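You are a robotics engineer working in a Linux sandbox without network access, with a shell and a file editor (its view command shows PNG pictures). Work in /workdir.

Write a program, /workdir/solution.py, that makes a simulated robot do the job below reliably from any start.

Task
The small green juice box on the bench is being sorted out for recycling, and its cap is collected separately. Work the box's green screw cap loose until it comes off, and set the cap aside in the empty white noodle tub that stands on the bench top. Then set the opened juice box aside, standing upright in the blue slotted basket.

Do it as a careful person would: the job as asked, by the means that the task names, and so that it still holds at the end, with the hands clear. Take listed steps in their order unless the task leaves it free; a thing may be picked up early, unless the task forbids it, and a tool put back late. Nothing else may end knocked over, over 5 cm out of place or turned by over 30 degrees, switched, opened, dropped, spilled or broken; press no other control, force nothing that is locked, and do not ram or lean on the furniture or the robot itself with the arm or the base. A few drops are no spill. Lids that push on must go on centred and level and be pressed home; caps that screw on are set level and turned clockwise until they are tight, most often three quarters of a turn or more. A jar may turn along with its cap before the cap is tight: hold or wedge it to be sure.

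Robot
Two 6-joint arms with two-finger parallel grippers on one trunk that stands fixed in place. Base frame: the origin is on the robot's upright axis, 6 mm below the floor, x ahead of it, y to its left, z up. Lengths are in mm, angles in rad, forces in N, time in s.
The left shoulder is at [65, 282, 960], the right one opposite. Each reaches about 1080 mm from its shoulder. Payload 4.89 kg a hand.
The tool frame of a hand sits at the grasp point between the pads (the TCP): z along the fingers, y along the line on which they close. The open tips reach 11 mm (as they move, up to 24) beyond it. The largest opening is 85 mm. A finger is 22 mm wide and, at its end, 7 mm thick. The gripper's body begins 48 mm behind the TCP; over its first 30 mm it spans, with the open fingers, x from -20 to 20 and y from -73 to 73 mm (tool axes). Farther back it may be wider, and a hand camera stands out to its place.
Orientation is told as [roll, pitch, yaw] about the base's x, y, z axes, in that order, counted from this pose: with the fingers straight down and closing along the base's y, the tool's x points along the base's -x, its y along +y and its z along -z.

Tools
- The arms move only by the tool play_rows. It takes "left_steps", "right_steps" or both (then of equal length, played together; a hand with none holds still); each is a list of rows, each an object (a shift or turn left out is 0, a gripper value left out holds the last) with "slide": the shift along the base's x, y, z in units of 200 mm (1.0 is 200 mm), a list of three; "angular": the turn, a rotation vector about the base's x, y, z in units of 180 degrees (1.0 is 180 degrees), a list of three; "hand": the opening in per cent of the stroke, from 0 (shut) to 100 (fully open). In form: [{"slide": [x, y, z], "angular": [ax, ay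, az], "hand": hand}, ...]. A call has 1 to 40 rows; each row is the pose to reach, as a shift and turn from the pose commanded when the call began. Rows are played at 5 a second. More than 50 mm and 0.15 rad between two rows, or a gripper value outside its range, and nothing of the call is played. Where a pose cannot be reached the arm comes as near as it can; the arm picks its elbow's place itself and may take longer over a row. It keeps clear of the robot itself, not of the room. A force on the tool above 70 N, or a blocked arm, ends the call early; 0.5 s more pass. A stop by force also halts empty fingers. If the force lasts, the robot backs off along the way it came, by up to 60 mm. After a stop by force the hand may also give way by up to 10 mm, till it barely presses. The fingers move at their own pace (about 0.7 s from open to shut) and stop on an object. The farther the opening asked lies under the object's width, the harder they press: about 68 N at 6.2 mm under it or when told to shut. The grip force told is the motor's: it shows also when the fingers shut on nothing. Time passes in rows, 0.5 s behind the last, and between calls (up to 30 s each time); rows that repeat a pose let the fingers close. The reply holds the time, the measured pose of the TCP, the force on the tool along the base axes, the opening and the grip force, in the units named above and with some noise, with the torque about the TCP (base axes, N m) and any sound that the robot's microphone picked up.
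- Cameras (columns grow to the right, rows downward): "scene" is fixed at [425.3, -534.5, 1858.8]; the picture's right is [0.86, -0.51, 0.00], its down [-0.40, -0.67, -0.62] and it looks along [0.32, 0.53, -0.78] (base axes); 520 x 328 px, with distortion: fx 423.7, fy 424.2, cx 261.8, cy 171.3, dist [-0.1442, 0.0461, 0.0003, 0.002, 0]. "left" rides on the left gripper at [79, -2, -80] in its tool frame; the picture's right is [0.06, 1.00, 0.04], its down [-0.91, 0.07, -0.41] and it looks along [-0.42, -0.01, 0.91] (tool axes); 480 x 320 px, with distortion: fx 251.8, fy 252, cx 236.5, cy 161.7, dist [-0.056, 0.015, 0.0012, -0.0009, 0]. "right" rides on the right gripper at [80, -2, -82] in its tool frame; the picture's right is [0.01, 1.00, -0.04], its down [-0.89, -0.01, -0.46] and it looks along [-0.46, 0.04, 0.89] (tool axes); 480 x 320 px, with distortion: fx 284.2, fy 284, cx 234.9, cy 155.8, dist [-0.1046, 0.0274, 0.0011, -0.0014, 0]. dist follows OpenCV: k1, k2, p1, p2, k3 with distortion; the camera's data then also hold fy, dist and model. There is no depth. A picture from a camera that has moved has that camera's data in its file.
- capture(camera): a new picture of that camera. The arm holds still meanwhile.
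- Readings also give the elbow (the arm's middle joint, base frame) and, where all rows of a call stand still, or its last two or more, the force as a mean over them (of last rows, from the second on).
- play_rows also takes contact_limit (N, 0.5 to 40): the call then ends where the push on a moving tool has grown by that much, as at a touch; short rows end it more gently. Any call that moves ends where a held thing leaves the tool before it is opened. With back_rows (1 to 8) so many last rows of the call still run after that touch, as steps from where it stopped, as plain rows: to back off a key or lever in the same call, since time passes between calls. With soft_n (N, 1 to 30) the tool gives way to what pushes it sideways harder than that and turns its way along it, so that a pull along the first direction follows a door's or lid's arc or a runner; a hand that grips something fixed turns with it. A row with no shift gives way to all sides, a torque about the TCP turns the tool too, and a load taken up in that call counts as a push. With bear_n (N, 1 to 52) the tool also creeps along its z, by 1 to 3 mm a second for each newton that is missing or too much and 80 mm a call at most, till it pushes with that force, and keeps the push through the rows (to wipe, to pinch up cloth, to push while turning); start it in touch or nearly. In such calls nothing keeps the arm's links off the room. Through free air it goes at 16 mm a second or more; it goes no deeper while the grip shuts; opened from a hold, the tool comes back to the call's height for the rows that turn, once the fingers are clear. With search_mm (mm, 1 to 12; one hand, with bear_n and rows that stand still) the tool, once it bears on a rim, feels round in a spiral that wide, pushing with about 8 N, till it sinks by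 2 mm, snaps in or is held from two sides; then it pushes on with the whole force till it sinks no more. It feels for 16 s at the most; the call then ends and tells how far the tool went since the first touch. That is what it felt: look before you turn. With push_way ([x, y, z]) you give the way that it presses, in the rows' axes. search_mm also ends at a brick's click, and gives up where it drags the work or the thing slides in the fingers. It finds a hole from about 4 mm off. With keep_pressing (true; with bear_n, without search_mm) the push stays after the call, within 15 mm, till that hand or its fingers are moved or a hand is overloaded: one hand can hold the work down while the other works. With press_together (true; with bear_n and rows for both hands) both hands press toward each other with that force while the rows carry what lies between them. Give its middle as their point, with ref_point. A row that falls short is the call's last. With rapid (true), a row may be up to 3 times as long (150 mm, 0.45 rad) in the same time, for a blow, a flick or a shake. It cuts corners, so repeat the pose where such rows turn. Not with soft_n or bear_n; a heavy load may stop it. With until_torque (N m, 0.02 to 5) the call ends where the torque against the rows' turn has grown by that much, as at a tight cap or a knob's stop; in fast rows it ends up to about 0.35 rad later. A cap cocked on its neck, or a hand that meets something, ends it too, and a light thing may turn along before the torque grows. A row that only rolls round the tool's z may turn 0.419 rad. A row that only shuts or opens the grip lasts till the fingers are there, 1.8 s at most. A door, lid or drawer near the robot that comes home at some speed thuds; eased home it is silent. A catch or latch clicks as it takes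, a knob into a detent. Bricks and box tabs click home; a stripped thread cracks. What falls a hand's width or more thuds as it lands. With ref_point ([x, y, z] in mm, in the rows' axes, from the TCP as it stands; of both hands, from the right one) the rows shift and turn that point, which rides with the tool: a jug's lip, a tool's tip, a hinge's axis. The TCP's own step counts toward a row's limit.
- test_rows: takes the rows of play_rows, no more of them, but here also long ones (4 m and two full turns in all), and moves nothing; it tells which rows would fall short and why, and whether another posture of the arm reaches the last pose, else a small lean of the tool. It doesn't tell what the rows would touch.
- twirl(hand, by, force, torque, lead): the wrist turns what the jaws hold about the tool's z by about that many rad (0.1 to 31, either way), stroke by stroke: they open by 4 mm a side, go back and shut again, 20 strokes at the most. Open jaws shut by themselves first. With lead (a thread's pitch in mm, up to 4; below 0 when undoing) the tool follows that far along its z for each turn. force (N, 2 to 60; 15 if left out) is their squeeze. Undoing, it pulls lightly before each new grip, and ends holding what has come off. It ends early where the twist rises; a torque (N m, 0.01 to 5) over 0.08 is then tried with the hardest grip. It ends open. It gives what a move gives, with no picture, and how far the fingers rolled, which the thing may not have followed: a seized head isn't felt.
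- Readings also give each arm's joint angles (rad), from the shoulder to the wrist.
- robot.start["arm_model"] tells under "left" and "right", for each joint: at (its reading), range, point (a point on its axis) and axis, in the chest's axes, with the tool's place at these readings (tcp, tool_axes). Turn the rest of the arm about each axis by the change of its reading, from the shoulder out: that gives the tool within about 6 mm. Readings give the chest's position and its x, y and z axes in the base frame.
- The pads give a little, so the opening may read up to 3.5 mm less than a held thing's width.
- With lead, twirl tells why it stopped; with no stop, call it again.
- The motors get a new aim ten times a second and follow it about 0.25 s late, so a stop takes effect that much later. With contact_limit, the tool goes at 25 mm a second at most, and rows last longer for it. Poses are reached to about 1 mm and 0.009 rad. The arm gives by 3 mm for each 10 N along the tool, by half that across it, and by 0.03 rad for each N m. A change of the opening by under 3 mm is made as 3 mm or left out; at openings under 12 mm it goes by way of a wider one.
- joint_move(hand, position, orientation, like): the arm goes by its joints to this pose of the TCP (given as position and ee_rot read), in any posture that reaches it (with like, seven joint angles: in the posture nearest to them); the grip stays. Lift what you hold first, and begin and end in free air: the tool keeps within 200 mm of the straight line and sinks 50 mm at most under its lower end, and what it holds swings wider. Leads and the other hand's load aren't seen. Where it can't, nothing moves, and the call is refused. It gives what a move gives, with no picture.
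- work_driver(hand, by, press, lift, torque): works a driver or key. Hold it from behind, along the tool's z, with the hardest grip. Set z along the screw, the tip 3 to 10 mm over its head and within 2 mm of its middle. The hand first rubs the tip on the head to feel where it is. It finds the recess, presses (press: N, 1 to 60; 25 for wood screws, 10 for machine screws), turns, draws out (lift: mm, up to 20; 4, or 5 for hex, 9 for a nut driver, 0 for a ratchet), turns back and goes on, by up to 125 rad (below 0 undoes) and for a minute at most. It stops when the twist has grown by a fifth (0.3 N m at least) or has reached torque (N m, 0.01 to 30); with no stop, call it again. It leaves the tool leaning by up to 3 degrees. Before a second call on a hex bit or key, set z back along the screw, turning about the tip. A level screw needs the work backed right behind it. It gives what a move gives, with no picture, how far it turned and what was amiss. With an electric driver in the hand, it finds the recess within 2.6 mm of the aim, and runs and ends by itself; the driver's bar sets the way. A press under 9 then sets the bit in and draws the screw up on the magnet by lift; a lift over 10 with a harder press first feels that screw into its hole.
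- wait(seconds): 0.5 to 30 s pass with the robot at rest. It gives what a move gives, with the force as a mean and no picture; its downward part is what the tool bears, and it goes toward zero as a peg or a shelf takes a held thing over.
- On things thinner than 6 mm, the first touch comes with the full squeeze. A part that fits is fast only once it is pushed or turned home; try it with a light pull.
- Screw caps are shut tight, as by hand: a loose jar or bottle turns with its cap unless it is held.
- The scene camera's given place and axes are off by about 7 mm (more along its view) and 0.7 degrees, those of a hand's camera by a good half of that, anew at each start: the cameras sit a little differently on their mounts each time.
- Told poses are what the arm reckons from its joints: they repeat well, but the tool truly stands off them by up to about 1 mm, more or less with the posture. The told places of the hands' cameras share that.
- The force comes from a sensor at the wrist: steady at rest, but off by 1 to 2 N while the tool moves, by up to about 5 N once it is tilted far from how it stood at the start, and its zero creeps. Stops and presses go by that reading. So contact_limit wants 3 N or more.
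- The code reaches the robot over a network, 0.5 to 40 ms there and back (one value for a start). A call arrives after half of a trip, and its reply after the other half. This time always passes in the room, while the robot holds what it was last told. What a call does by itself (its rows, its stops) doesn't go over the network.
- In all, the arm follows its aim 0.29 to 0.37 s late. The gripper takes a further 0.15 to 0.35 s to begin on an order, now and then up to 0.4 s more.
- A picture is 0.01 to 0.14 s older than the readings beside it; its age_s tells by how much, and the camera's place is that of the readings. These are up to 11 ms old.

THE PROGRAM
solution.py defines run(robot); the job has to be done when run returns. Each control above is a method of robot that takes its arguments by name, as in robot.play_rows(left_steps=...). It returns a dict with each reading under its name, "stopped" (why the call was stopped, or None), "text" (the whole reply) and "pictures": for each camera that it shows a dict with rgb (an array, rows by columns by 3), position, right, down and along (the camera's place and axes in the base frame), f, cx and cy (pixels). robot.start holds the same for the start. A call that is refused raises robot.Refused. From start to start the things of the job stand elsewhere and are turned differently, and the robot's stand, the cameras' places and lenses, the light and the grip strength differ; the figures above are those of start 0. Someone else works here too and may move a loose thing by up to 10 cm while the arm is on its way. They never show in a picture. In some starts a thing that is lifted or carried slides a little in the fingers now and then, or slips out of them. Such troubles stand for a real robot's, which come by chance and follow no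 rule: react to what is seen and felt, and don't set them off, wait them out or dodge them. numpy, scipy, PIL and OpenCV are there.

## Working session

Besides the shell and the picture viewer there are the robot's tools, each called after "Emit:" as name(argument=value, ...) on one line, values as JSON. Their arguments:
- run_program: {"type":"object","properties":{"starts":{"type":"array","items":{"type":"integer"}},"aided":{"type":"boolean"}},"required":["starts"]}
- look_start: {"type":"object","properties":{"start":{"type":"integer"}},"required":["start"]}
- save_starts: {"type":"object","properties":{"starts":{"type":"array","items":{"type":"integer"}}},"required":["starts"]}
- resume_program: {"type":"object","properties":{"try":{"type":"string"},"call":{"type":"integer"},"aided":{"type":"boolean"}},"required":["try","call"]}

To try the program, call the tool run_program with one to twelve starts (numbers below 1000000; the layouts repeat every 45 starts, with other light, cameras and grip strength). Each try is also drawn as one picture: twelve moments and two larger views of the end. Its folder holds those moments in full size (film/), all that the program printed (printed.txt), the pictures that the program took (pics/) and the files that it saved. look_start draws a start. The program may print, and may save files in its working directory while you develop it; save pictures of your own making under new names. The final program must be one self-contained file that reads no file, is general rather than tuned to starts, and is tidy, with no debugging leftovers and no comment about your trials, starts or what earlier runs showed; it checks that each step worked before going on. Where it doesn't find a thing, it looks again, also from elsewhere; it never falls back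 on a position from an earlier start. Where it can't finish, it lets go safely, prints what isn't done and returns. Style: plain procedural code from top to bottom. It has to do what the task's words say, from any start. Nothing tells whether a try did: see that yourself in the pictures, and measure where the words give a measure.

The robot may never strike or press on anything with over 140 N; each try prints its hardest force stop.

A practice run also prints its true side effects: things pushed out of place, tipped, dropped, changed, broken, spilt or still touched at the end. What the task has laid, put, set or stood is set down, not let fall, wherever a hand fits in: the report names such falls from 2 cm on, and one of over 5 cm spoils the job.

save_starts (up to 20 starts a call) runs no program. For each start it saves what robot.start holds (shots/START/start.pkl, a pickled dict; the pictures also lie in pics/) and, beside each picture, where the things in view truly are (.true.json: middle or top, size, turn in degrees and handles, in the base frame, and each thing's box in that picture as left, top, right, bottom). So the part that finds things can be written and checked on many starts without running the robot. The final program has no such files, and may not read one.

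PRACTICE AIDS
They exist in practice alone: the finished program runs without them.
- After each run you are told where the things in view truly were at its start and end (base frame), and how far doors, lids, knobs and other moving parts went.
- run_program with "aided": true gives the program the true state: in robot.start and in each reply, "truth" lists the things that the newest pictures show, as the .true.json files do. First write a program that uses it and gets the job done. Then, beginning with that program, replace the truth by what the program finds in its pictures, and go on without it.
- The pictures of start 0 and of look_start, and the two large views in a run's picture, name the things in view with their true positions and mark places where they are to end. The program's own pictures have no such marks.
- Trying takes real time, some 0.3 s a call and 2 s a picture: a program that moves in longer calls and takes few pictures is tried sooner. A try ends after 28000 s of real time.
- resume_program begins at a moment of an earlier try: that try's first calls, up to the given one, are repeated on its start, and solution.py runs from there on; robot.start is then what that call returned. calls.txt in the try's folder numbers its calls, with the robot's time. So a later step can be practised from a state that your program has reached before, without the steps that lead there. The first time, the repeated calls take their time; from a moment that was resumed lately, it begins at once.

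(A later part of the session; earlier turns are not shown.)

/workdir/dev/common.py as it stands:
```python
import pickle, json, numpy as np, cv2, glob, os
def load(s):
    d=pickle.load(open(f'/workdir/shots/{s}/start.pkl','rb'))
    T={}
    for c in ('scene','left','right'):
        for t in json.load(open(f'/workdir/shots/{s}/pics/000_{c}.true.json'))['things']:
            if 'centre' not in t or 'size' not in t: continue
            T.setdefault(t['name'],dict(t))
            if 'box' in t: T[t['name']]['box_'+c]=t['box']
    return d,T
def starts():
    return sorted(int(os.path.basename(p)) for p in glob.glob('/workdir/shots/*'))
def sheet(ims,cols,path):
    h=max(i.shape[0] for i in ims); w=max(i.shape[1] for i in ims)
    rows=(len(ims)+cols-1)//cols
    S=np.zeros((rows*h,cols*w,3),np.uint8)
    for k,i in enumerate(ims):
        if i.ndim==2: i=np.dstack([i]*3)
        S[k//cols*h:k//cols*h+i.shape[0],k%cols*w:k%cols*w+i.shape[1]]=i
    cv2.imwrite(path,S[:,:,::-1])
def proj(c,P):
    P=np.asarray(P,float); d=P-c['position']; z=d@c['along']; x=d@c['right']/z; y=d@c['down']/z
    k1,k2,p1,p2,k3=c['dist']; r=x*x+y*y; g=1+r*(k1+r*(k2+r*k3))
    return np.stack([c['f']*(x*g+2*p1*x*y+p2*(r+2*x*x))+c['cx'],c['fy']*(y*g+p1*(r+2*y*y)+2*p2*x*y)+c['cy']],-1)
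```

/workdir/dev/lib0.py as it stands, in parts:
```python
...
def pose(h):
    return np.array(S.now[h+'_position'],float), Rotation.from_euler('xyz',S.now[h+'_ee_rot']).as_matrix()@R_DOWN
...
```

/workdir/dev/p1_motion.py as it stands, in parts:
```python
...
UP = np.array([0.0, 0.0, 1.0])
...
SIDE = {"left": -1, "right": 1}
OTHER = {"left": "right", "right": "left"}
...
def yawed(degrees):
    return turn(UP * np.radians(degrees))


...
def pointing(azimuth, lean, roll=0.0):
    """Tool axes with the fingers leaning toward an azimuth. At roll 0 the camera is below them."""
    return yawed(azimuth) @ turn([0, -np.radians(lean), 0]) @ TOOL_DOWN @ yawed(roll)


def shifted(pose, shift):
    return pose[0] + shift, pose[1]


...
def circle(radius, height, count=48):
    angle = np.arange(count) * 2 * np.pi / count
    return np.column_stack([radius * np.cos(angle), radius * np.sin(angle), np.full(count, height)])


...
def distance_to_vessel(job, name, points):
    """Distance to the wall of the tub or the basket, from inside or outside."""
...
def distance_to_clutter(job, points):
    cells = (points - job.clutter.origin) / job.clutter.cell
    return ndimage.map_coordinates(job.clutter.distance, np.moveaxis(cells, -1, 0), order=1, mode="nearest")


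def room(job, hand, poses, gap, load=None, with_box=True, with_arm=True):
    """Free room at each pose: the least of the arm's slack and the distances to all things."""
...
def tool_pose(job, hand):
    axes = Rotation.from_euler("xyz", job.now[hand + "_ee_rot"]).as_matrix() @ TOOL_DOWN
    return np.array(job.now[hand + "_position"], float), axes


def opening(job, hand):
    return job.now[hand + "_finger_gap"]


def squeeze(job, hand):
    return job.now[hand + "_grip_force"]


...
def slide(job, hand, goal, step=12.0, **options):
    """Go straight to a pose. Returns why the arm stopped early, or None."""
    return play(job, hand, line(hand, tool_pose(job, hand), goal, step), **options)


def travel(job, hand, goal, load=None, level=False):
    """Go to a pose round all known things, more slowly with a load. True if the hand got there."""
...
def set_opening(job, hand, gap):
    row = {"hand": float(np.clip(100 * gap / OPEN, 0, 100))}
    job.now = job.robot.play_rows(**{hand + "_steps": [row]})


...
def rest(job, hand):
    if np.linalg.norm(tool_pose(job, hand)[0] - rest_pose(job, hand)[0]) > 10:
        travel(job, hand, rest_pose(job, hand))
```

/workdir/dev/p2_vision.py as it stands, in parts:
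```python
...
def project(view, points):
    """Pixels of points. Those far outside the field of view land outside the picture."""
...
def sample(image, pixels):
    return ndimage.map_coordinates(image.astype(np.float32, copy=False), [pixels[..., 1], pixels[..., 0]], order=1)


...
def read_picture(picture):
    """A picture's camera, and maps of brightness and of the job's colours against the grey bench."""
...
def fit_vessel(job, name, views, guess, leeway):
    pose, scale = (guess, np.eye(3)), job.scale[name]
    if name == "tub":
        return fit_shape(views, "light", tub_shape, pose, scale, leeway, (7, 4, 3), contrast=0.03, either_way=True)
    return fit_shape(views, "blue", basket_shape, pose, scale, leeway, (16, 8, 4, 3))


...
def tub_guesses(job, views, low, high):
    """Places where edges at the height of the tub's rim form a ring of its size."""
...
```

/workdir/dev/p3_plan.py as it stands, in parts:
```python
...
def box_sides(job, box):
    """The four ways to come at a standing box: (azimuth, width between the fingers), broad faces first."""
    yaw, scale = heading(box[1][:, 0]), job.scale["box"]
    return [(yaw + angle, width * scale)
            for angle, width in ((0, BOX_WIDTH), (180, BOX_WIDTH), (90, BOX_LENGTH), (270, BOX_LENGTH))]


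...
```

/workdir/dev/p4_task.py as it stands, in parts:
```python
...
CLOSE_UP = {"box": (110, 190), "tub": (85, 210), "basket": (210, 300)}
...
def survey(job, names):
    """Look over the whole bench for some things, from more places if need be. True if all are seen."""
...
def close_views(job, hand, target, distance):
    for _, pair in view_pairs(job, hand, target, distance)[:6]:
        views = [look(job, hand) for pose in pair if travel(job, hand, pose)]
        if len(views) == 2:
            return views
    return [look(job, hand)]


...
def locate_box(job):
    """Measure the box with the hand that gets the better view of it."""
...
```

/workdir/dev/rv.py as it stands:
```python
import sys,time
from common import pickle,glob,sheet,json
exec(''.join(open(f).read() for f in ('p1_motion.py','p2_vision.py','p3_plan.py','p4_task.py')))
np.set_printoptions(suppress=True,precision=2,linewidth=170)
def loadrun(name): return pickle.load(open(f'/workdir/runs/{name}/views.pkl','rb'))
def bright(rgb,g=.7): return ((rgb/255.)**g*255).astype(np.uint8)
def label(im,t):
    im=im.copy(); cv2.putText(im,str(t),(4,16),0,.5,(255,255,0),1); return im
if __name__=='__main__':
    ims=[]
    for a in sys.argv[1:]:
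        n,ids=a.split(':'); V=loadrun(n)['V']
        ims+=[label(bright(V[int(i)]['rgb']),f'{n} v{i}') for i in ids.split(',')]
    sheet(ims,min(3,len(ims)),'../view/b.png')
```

View /workdir/view/b.png

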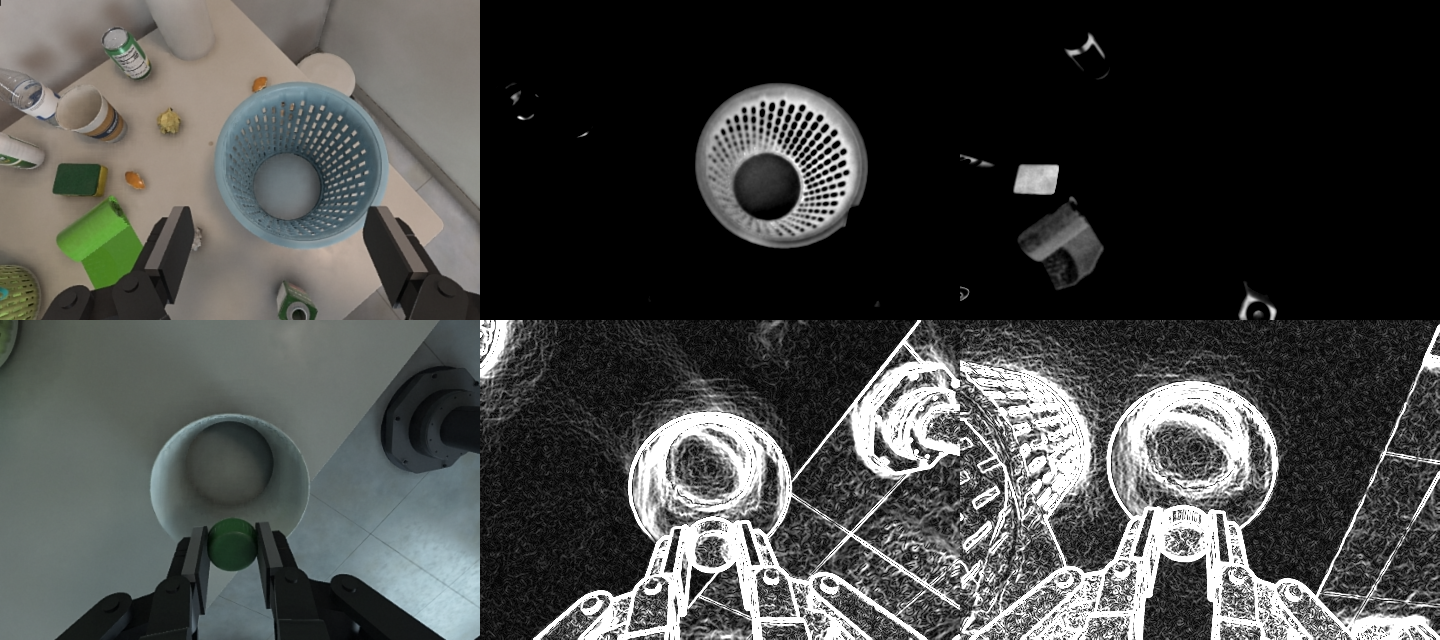

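```bash
cd /workdir/dev && grep -h "tub\[v[0-9]*,v[0-9]*\]" ../runs/011_start5/log.txt | cut -c1-150; grep close_on ../runs/011_start8/log.txt | cut -c1-130; cat > e5.py <<'E'

def run(robot):
    job=SimpleNamespace(robot=robot,now=robot.start)
    p,R=tool_pose(job,'right')
    def rep():
        r=robot.capture(camera='right'); t=[t for t in r['truth'] if t['name']=='juice box']; q=tool_pose(job,'right')[0]
        print(job.now['time_s'],(q-p).round(),opening(job,'right'),squeeze(job,'right'),job.now['right_wrist_force'],t and ((t[0]['centre']-q).round(),t[0]['tilt']),(job.now['stopped'] or '')[:70])
    set_opening(job,'right',0)
    rep()
    for k in range(1,9):
        slide(job,'right',(p+k*np.array([-9,-8,24.]),R),22.); rep()
        if job.now['stopped']: break
E
cat p1_motion.py e5.py > ../solution.py
```

```text
  23s #17 find_thing  -> fit<[799.9 511.2 749.7] az0 ln0 x-0> s1.012 sup0.84 n298 tub[v6,v7] all [(0.84, 298), (0.19, 300), (0.33, 207)]
    102s #48 find_thing  -> fit<[799.9 511.6 751.9] az0 ln0 x0> s1.000 sup0.73 n270 tub[v14,v15] all [(0.73, 270), (0.21, 294), (0.22, 300)]
      46s #29 close_on right 27.1 35 -> True | at [721.4 -61.1 903.9] gap 26.8 sq 37.2 F [-0.4, 0.0, 0.1]
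    78s #49 close_on right 36.4 14 -> True | at [708.  -13.9 826. ] gap 34.0 sq 49.6 F [-0.5, 1.6, 0.2]
    121s #73 close_on right 36.3 14 -> True | at [708.6 -13.8 827. ] gap 34.8 sq 17.7 F [-0.7, 2.2, -0.2]
    165s #98 close_on right 36.3 14 -> True | at [708.8 -13.1 827.5] gap 34.8 sq 18.3 F [-0.5, 2.1, 0.8]
    208s #123 close_on right 36.4 14 -> True | at [709.2 -12.9 826.8] gap 34.8 sq 18.2 F [-1.2, 1.5, 0.1]
    252s #148 close_on right 36.4 14 -> True | at [709.3 -12.7 826.4] gap 34.8 sq 17.7 F [-1.5, 1.5, -0.2]
    296s #173 close_on right 36.3 14 -> True | at [709.7 -12.6 826.4] gap 34.8 sq 18.3 F [-0.7, 2.7, 0.1]
    340s #198 close_on right 36.4 14 -> True | at [710.7 -12.9 826.3] gap 34.8 sq 18.1 F [-0.8, 2.0, 0.3]
```

Emit:
resume_program(try="011_start3", call=69, aided=true)

```text
start 3: the program ran to its end; ended at 146 s after 8 calls; force stops 0; side effects: none; picture: runs/014_start3/film.png
truly, at the start (base frame, mm): juice box middle [714.0, 206.0, 817.0], turned -117.0 degrees; noodle tub middle [740.0, 397.0, 800.0], turned -4.0 degrees; lid middle [714.0, 206.0, 874.0], turned -117.0 degrees; waste basket middle [957.0, -54.0, 863.0], turned 3.0 degrees
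truly, at the end (base frame, mm): juice box middle [689.0, 187.0, 817.0], turned -117.0 degrees; noodle tub middle [740.0, 397.0, 800.0], turned -4.0 degrees; lid middle [741.0, 398.0, 767.0], turned -113.0 degrees; paper ball middle [955.0, 160.0, 780.0], turned -91.0 degrees; waste basket middle [957.0, -54.0, 863.0], turned 3.0 degrees; outer folded bag strip middle [1044.0, 351.0, 770.0], its own corners [[934.0, 402.0, 758.0], [943.0, 283.0, 758.0], [1050.0, 291.0, 758.0], [1040.0, 410.0, 758.0]], 37% lying open; bin bag roll middle [1064.0, 352.0, 777.0], turned -86.0 degrees; inner folded bag strip middle [1064.0, 352.0, 774.0], its own corners [[1041.0, 411.0, 758.0], [1050.0, 291.0, 758.0], [1072.0, 293.0, 759.0], [1062.0, 412.0, 759.0]], 15% lying open
truly, parts that move: light switch rocker turns from -7 (shut) to 7 (open) degrees: 7 at the start, 7 to 7 on the way, 7 at the end
141.9 [0. 0. 0.] 34.3 46.1 [-0.8, -1.4, 0.1] (array([ -0.,   1., -34.]), 0) 
144.1 [-9. -8. 25.] 32.0 55.2 [1.2, 0.1, 1.8] (array([  0.,  -0., -58.]), 1) 
145.2 [-18. -16.  47.] 32.0 55.1 [0.3, -1.3, -2.6] (array([ -0.,  -1., -59.]), 1) 
146.3 [-28. -24.  71.] 0.0 30.2 [0.0, -0.5, 0.2] (array([   5.,    6., -105.]), 0) stopped in row 2 (right hand): the held thing left the tool; the comma
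```

```bash
cd /workdir/dev && cat > e6.py <<'E'

def run(robot):
    job = SimpleNamespace(robot=robot, now=robot.start, bench=760.0, edge=None, clutter=None, place={}, box=None,
                          scale=dict.fromkeys(CLOSE_UP, 1.0), capped=True, holding=dict.fromkeys(SIDE),
                          mount={}, calibrated=set())
    for hand in SIDE:
        (place, axes), camera = tool_pose(job, hand), robot.start["pictures"][hand]
        job.mount[hand] = (camera["position"] - place) @ axes, camera["along"] @ axes
    survey(job, ["basket", "tub", "box"]); locate_box(job); rest(job,'left')
    rng=np.random.default_rng(int(job.box[0][0]*10))
    # push the box over toward the freest side
    best=None
    for az,w in box_sides(job,job.box):
        d=yawed(az)[:,0]; pts=job.box[0]+np.outer([50,90,140],d)+UP*20
        free=min(distance_to_clutter(job,pts).min(),*[distance_to_vessel(job,n,pts).min() for n in job.place],(pts[:,0]-np.polyval(job.edge,pts[:,1])).min())
        for hand in SIDE:
          for ro in (0,180):
            P=(job.box[0]+UP*122-45*d,pointing(az,0,ro))
            f=min(free,40)+min(0,room(job,hand,[P,shifted(P,70*d)],0,with_box=False,with_arm=False).min()-10)*5+rng.random()*5
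            if not best or f>best[0]: best=(f,hand,P,d)
    f,hand,P,d=best; rest(job,OTHER[hand]); set_opening(job,hand,0); travel(job,hand,shifted(P,UP*50)); slide(job,hand,P); slide(job,hand,shifted(P,65*d),4.); slide(job,hand,shifted(P,65*d+UP*80)); set_opening(job,hand,85)
    c=job.box[0]+75*d
    for hand in SIDE:
        rest(job,OTHER[hand]); close_views(job,hand,c+UP*30,230)
    survey(job,['tub'])
E
cat p1_motion.py p2_vision.py p3_plan.py p4_task.py e6.py p5_debug.py > ../solution.py
```

```text
(no output)
```

Emit:
run_program(starts=[1,3,6,7,10,12,14,2], aided=true)

```text
start 1: the program ran to its end; ended at 86 s after 48 calls; force stops 0; side effects: juice tipped; picture: runs/015_start1/film.png
truly, at the start (base frame, mm): juice box middle [771.0, 48.0, 822.0], turned 123.0 degrees; noodle tub middle [781.0, 409.0, 806.0], turned -36.0 degrees; blue waste basket top [912.0, -129.0, 767.0], turned -1.0 degrees; lid middle [771.0, 48.0, 879.0], turned 123.0 degrees; waste basket middle [912.0, -129.0, 869.0], turned -1.0 degrees
truly, at the end (base frame, mm): juice box middle [837.0, 90.0, 782.0], turned 123.0 degrees; noodle tub middle [781.0, 409.0, 806.0], turned -36.0 degrees; blue waste basket top [912.0, -129.0, 767.0], turned -1.0 degrees; waste basket middle [912.0, -129.0, 869.0], turned -1.0 degrees; green basket's bag middle [1071.0, 453.0, 902.0]; green basket's bag drawstring middle [1078.0, 458.0, 905.0]; waste basket middle [1072.0, 452.0, 869.0], turned -2.0 degrees; orange peel middle [1071.0, 452.0, 844.0], turned 68.0 degrees; paper ball middle [1017.0, -232.0, 783.0], turned -49.0 degrees

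start 3: the program ran to its end; ended at 91 s after 50 calls; force stops 0; side effects: juice tipped; picture: runs/015_start3/film.png
truly, at the start (base frame, mm): juice box middle [714.0, 206.0, 817.0], turned -117.0 degrees; noodle tub middle [740.0, 397.0, 800.0], turned -4.0 degrees; lid middle [714.0, 206.0, 874.0], turned -117.0 degrees; waste basket middle [957.0, -54.0, 863.0], turned 3.0 degrees
truly, at the end (base frame, mm): juice box middle [784.0, 169.0, 776.0], turned -117.0 degrees; noodle tub middle [740.0, 397.0, 800.0], turned -4.0 degrees; blue waste basket top [957.0, -54.0, 761.0], turned 3.0 degrees; waste basket middle [957.0, -54.0, 863.0], turned 3.0 degrees; green basket's bag middle [1025.0, 571.0, 896.0]; green basket's bag drawstring middle [1032.0, 577.0, 899.0]; waste basket middle [1026.0, 570.0, 863.0], turned 4.0 degrees; orange peel middle [1025.0, 570.0, 838.0], turned 75.0 degrees
truly, parts that move: light switch rocker turns from -7 (shut) to 7 (open) degrees: 7 at the start, 7 to 7 on the way, 7 at the end

start 6: the program ran to its end; ended at 88 s after 50 calls; force stops 0; side effects: juice tipped; picture: runs/015_start6/film.png
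truly, at the start (base frame, mm): juice box middle [798.0, 283.0, 824.0], turned -12.0 degrees; noodle tub middle [851.0, 546.0, 808.0], turned -165.0 degrees; lid middle [798.0, 283.0, 881.0], turned -12.0 degrees; waste basket middle [934.0, 0.0, 871.0], turned 0.0 degrees
truly, at the end (base frame, mm): juice box middle [781.0, 207.0, 784.0], turned -12.0 degrees; noodle tub middle [851.0, 546.0, 808.0], turned -165.0 degrees; blue waste basket top [934.0, 0.0, 769.0], turned 0.0 degrees; green basket's bag middle [1035.0, 582.0, 904.0]; green basket's bag drawstring middle [1042.0, 587.0, 907.0]; waste basket middle [934.0, 0.0, 871.0], turned 0.0 degrees; waste basket middle [1036.0, 580.0, 871.0], turned 3.0 degrees; orange peel middle [1035.0, 581.0, 846.0], turned 73.0 degrees

start 7: the program ran to its end; ended at 84 s after 48 calls; force stops 0; side effects: juice tipped; picture: runs/015_start7/film.png
truly, at the start (base frame, mm): juice box middle [828.0, 143.0, 818.0], turned -106.0 degrees; noodle tub middle [719.0, 298.0, 802.0], turned 124.0 degrees; blue waste basket top [883.0, -109.0, 763.0], turned -4.0 degrees; lid middle [828.0, 143.0, 875.0], turned -106.0 degrees; waste basket middle [883.0, -109.0, 864.0], turned -4.0 degrees
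truly, at the end (base frame, mm): juice box middle [805.0, 64.0, 783.0], turned 71.0 degrees; noodle tub middle [719.0, 298.0, 802.0], turned 124.0 degrees; blue waste basket top [883.0, -109.0, 763.0], turned -4.0 degrees; waste basket middle [883.0, -109.0, 864.0], turned -4.0 degrees; green basket's bag drawstring middle [1007.0, 492.0, 901.0]; green basket's bag middle [1000.0, 487.0, 898.0]; waste basket middle [1001.0, 486.0, 864.0], turned 0.0 degrees; orange peel middle [1000.0, 486.0, 839.0], turned 70.0 degrees; wad of stained kitchen paper middle [1003.0, 486.0, 799.0], turned 85.0 degrees

start 10: the program ran to its end; ended at 88 s after 52 calls; force stops 0; side effects: juice tipped; picture: runs/015_start10/film.png
truly, at the start (base frame, mm): juice box middle [835.0, 224.0, 816.0], turned 99.0 degrees; noodle tub middle [782.0, 439.0, 800.0], turned -47.0 degrees; blue waste basket top [912.0, -55.0, 761.0], turned 2.0 degrees; lid middle [835.0, 224.0, 873.0], turned 99.0 degrees; waste basket middle [912.0, -55.0, 862.0], turned 2.0 degrees
truly, at the end (base frame, mm): juice box middle [757.0, 212.0, 775.0], turned 99.0 degrees; noodle tub middle [782.0, 439.0, 800.0], turned -47.0 degrees; blue waste basket top [912.0, -55.0, 761.0], turned 2.0 degrees; waste basket middle [912.0, -55.0, 862.0], turned 2.0 degrees; green basket's bag middle [1024.0, 524.0, 896.0]; green basket's bag drawstring middle [1031.0, 529.0, 898.0]; waste basket middle [1025.0, 523.0, 862.0], turned 0.0 degrees; orange peel middle [1024.0, 523.0, 838.0], turned 70.0 degrees; paper ball middle [952.0, -194.0, 778.0], turned -11.0 degrees; wad of stained kitchen paper middle [1026.0, 523.0, 797.0], turned 85.0 degrees

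start 12: the program ran to its end; ended at 86 s after 48 calls; force stops 0; side effects: juice tipped; picture: runs/015_start12/film.png
truly, at the start (base frame, mm): juice box middle [747.0, 11.0, 812.0], turned -162.0 degrees; noodle tub middle [795.0, 423.0, 796.0], turned 72.0 degrees; blue waste basket top [868.0, -95.0, 757.0], turned -6.0 degrees; lid middle [747.0, 11.0, 869.0], turned -162.0 degrees; waste basket middle [868.0, -95.0, 858.0], turned -6.0 degrees
truly, at the end (base frame, mm): juice box middle [827.0, 37.0, 776.0], turned 18.0 degrees; noodle tub middle [795.0, 423.0, 796.0], turned 72.0 degrees; blue waste basket top [872.0, -100.0, 757.0], turned -6.0 degrees; waste basket middle [872.0, -100.0, 858.0], turned -6.0 degrees; green basket's bag middle [1025.0, 479.0, 892.0]; green basket's bag drawstring middle [1032.0, 483.0, 894.0]; waste basket middle [1026.0, 477.0, 858.0], turned -1.0 degrees; orange peel middle [1025.0, 478.0, 833.0], turned 69.0 degrees; paper ball middle [993.0, -195.0, 772.0], turned -56.0 degrees

start 14: the program ran to its end; ended at 89 s after 51 calls; force stops 0; side effects: juice tipped; picture: runs/015_start14/film.png
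truly, at the start (base frame, mm): juice box middle [823.0, 206.0, 811.0], turned -143.0 degrees; noodle tub middle [724.0, 580.0, 795.0], turned -28.0 degrees; blue waste basket top [879.0, -48.0, 756.0], turned -1.0 degrees; lid middle [823.0, 206.0, 868.0], turned -143.0 degrees; green basket's bag middle [961.0, 589.0, 891.0]; green basket's bag drawstring middle [968.0, 595.0, 894.0]; waste basket middle [962.0, 588.0, 858.0], turned 4.0 degrees; waste basket middle [879.0, -48.0, 858.0], turned -1.0 degrees; orange peel middle [961.0, 588.0, 833.0], turned 74.0 degrees; paper ball middle [924.0, 256.0, 776.0], turned -107.0 degrees; outer folded bag strip middle [979.0, 369.0, 764.0], its own corners [[869.0, 421.0, 753.0], [877.0, 301.0, 753.0], [984.0, 309.0, 753.0], [975.0, 428.0, 753.0]], 37% lying open; wad of stained kitchen paper middle [963.0, 588.0, 792.0], turned 89.0 degrees; bin bag roll middle [999.0, 370.0, 771.0], turned -86.0 degrees; inner folded bag strip middle [998.0, 370.0, 769.0], its own corners [[976.0, 428.0, 753.0], [985.0, 309.0, 753.0], [1006.0, 310.0, 754.0], [997.0, 430.0, 754.0]], 15% lying open
truly, at the end (base frame, mm): juice box middle [756.0, 156.0, 776.0], turned 37.0 degrees; noodle tub middle [724.0, 580.0, 795.0], turned -28.0 degrees; blue waste basket top [879.0, -48.0, 756.0], turned -1.0 degrees; green basket's bag drawstring middle [968.0, 595.0, 894.0]; green basket's bag middle [961.0, 589.0, 891.0]; waste basket middle [879.0, -48.0, 858.0], turned -1.0 degrees; waste basket middle [962.0, 588.0, 858.0], turned 4.0 degrees; orange peel middle [961.0, 588.0, 833.0], turned 74.0 degrees; wad of stained kitchen paper middle [963.0, 588.0, 792.0], turned 89.0 degrees

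start 2: the program ran to its end; ended at 85 s after 49 calls; force stops 0; side effects: juice tipped; picture: runs/015_start2/film.png
truly, at the start (base frame, mm): juice box middle [747.0, -23.0, 813.0], turned -131.0 degrees; noodle tub middle [860.0, 170.0, 797.0], turned 81.0 degrees; lid middle [747.0, -23.0, 870.0], turned -131.0 degrees; waste basket middle [894.0, -217.0, 859.0], turned 9.0 degrees
truly, at the end (base frame, mm): juice box middle [802.0, 40.0, 778.0], turned 47.0 degrees; noodle tub middle [860.0, 170.0, 797.0], turned 81.0 degrees; blue waste basket top [894.0, -217.0, 758.0], turned 9.0 degrees; waste basket middle [894.0, -217.0, 859.0], turned 9.0 degrees; green basket's bag middle [1096.0, 373.0, 893.0]; green basket's bag drawstring middle [1104.0, 377.0, 896.0]; waste basket middle [1097.0, 371.0, 859.0], turned -6.0 degrees
```

```bash
cd /workdir/dev && cat >> rv.py <<'E'
def view_of(v):
    w=read_picture(v); w.eye=v['eye']; w.tool=v['tool']; w.rgb=v['rgb']
    w.seen=np.unpackbits(v['seen']).reshape(w.light.shape).astype(np.float32); return w
def true(v,name):
    L=[t for t in v['truth'] or [] if t['name']==name]; return min(L,key=lambda t:t['centre'][1]) if L else None
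def zoom(rgb,pts,c,Z,size=(240,240),col=(255,0,255),gam=.7):
    M=np.array([[Z,0,size[0]/2-Z*c[0]],[0,Z,size[1]/2-Z*c[1]]])
    if rgb.ndim==2: rgb=np.dstack([rgb]*3)
    im=cv2.warpAffine(bright(rgb,gam),M,size,flags=cv2.INTER_CUBIC)
    for q in pts: cv2.circle(im,tuple(((q-c)*Z+np.array(size)/2).round().astype(int).tolist()),0,col,-1)
    return im
E
python - <<'E'
from rv import *
ims=[]
for s in (1,3,7,10,12,14,2,6):
    V=loadrun(f'015_start{s}')['V']
    for i in (8,10):
        v=V[i]; w=view_of(v); c=project(w,np.array(true(v,'juice box')['centre']))
        ims+=[zoom(w.rgb,[],c,1.4)]
    ims+=[zoom(w.green*255,[],c,1.4,gam=1)]
sheet(ims,6,'../view/b.png')
E
```

```text
(no output)
```

View /workdir/view/b.png

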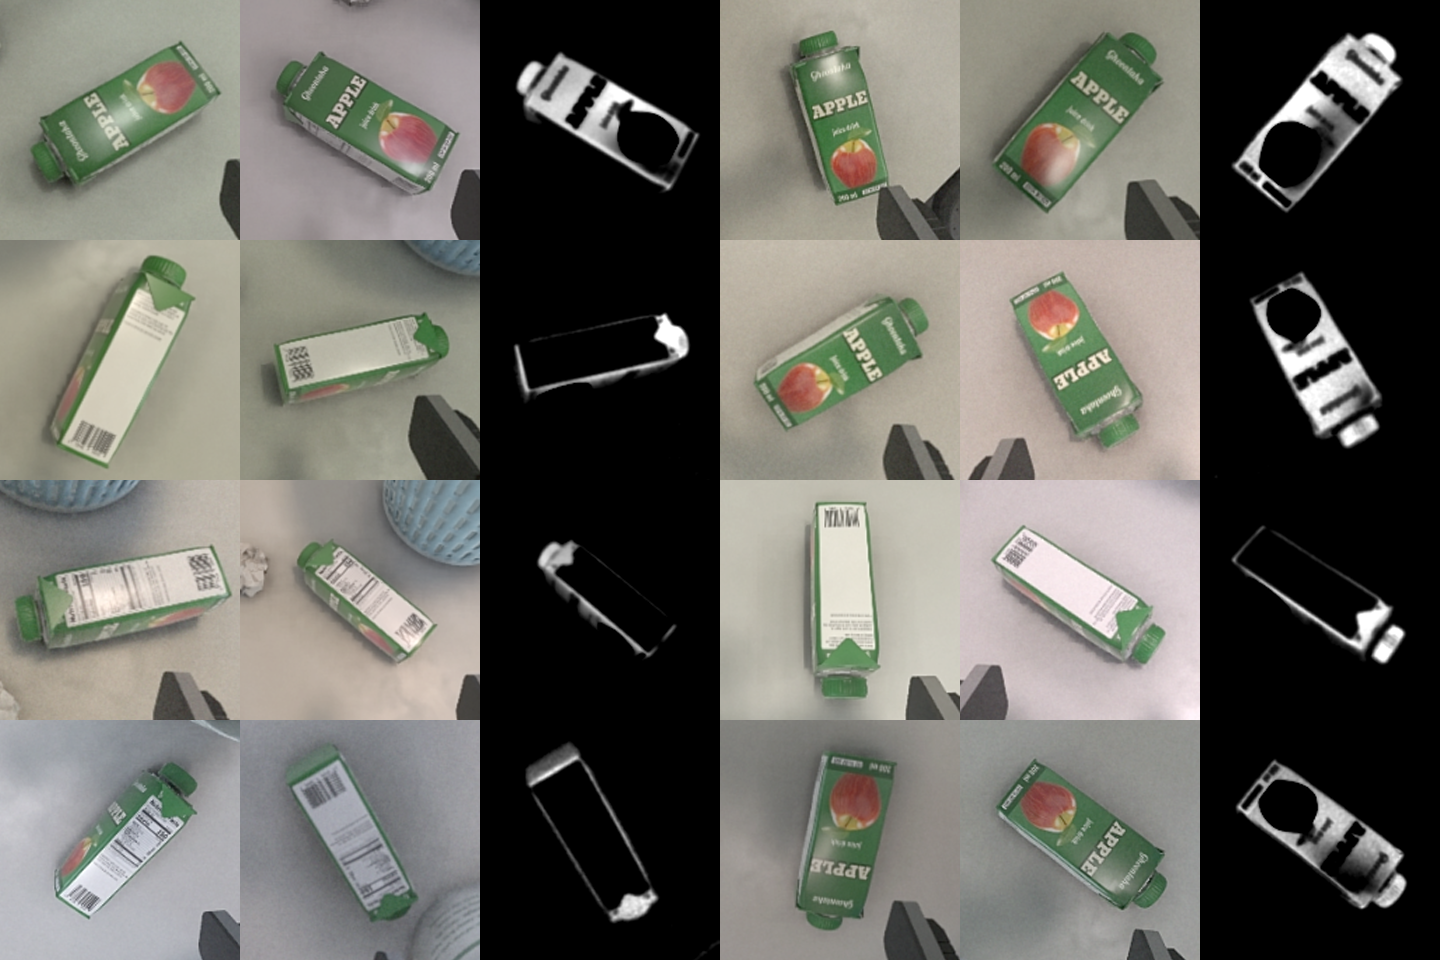

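```bash
cd /workdir/dev && python - <<'E'
from rv import *
ims=[]
for s in (1,7,10,14,2):
    V=loadrun(f'015_start{s}')['V']; t0=true(V[1],'juice box') or true(V[0],'juice box')
    v=V[10]; w=view_of(v); t=true(v,'juice box'); c=np.array(t['centre']); z0=t0['foot_top_z'][0]
    d=c-t0['centre']; az=min([t['yaw']+k*90 for k in range(4)],key=lambda a:-(yawed(a)[:,0]@d)); print(t['size'],t['foot_top_z'],z0,az)
    H=2*(c[2]-z0)-1
    u,vv=np.meshgrid(np.arange(-35,35,.25),np.arange(130,-10,-.25))
    P=c*[1,1,0]+UP*(z0+H)+(vv-59)[...,None]*yawed(az)[:,0]-u[...,None]*yawed(az)[:,1]
    px=project(w,P); im=bright(np.dstack([sample(w.rgb[...,k],px) for k in range(3)]))
    im[40::40,::4]=255; im[::4,20::40]=255; ims.append(im)
v=loadrun('011_start5')['V'][13]; w=view_of(v)
job=SimpleNamespace(bench=v['place']['tub'][2],scale=v['scale']); b=v['place']['tub']
G=tub_guesses(job,[w],b-150,b+150); print(G,b)
f=fit_vessel(job,'tub',[w],G[0],(20,20,1e-3,1e-6,1e-6)); print(f)
im=zoom(w.rgb,project(w,f.pose[0]+f.scale*circle(61,85,100)),project(w,b+UP*85),1.6,(280,560)); ims.append(im)
sheet(ims,6,'../view/b.png')
E
```

```text
[48.0, 38.0, 118.0] [762.0, 801.0] 763.0 393.0
[48.0, 38.0, 118.0] [758.0, 807.0] 759.0 251.0
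[48.0, 38.0, 118.0] [756.0, 795.0] 757.0 189.0
[48.0, 38.0, 118.0] [751.0, 800.0] 752.0 217.0
[48.0, 38.0, 118.0] [753.0, 802.0] 754.0 47.0
[array([797.44, 516.25, 749.71]), array([692.44, 361.25, 749.71]), array([837.44, 508.75, 749.71])] [799.94 511.25 749.71]
namespace(pose=(array([797.5 , 515.12, 749.71]), array([[ 1.,  0.,  0.],
       [-0.,  1.,  0.],
       [ 0.,  0.,  1.]])), scale=np.float64(1.0124541516568624), count=108, support=np.float64(0.43617675970708153))
```

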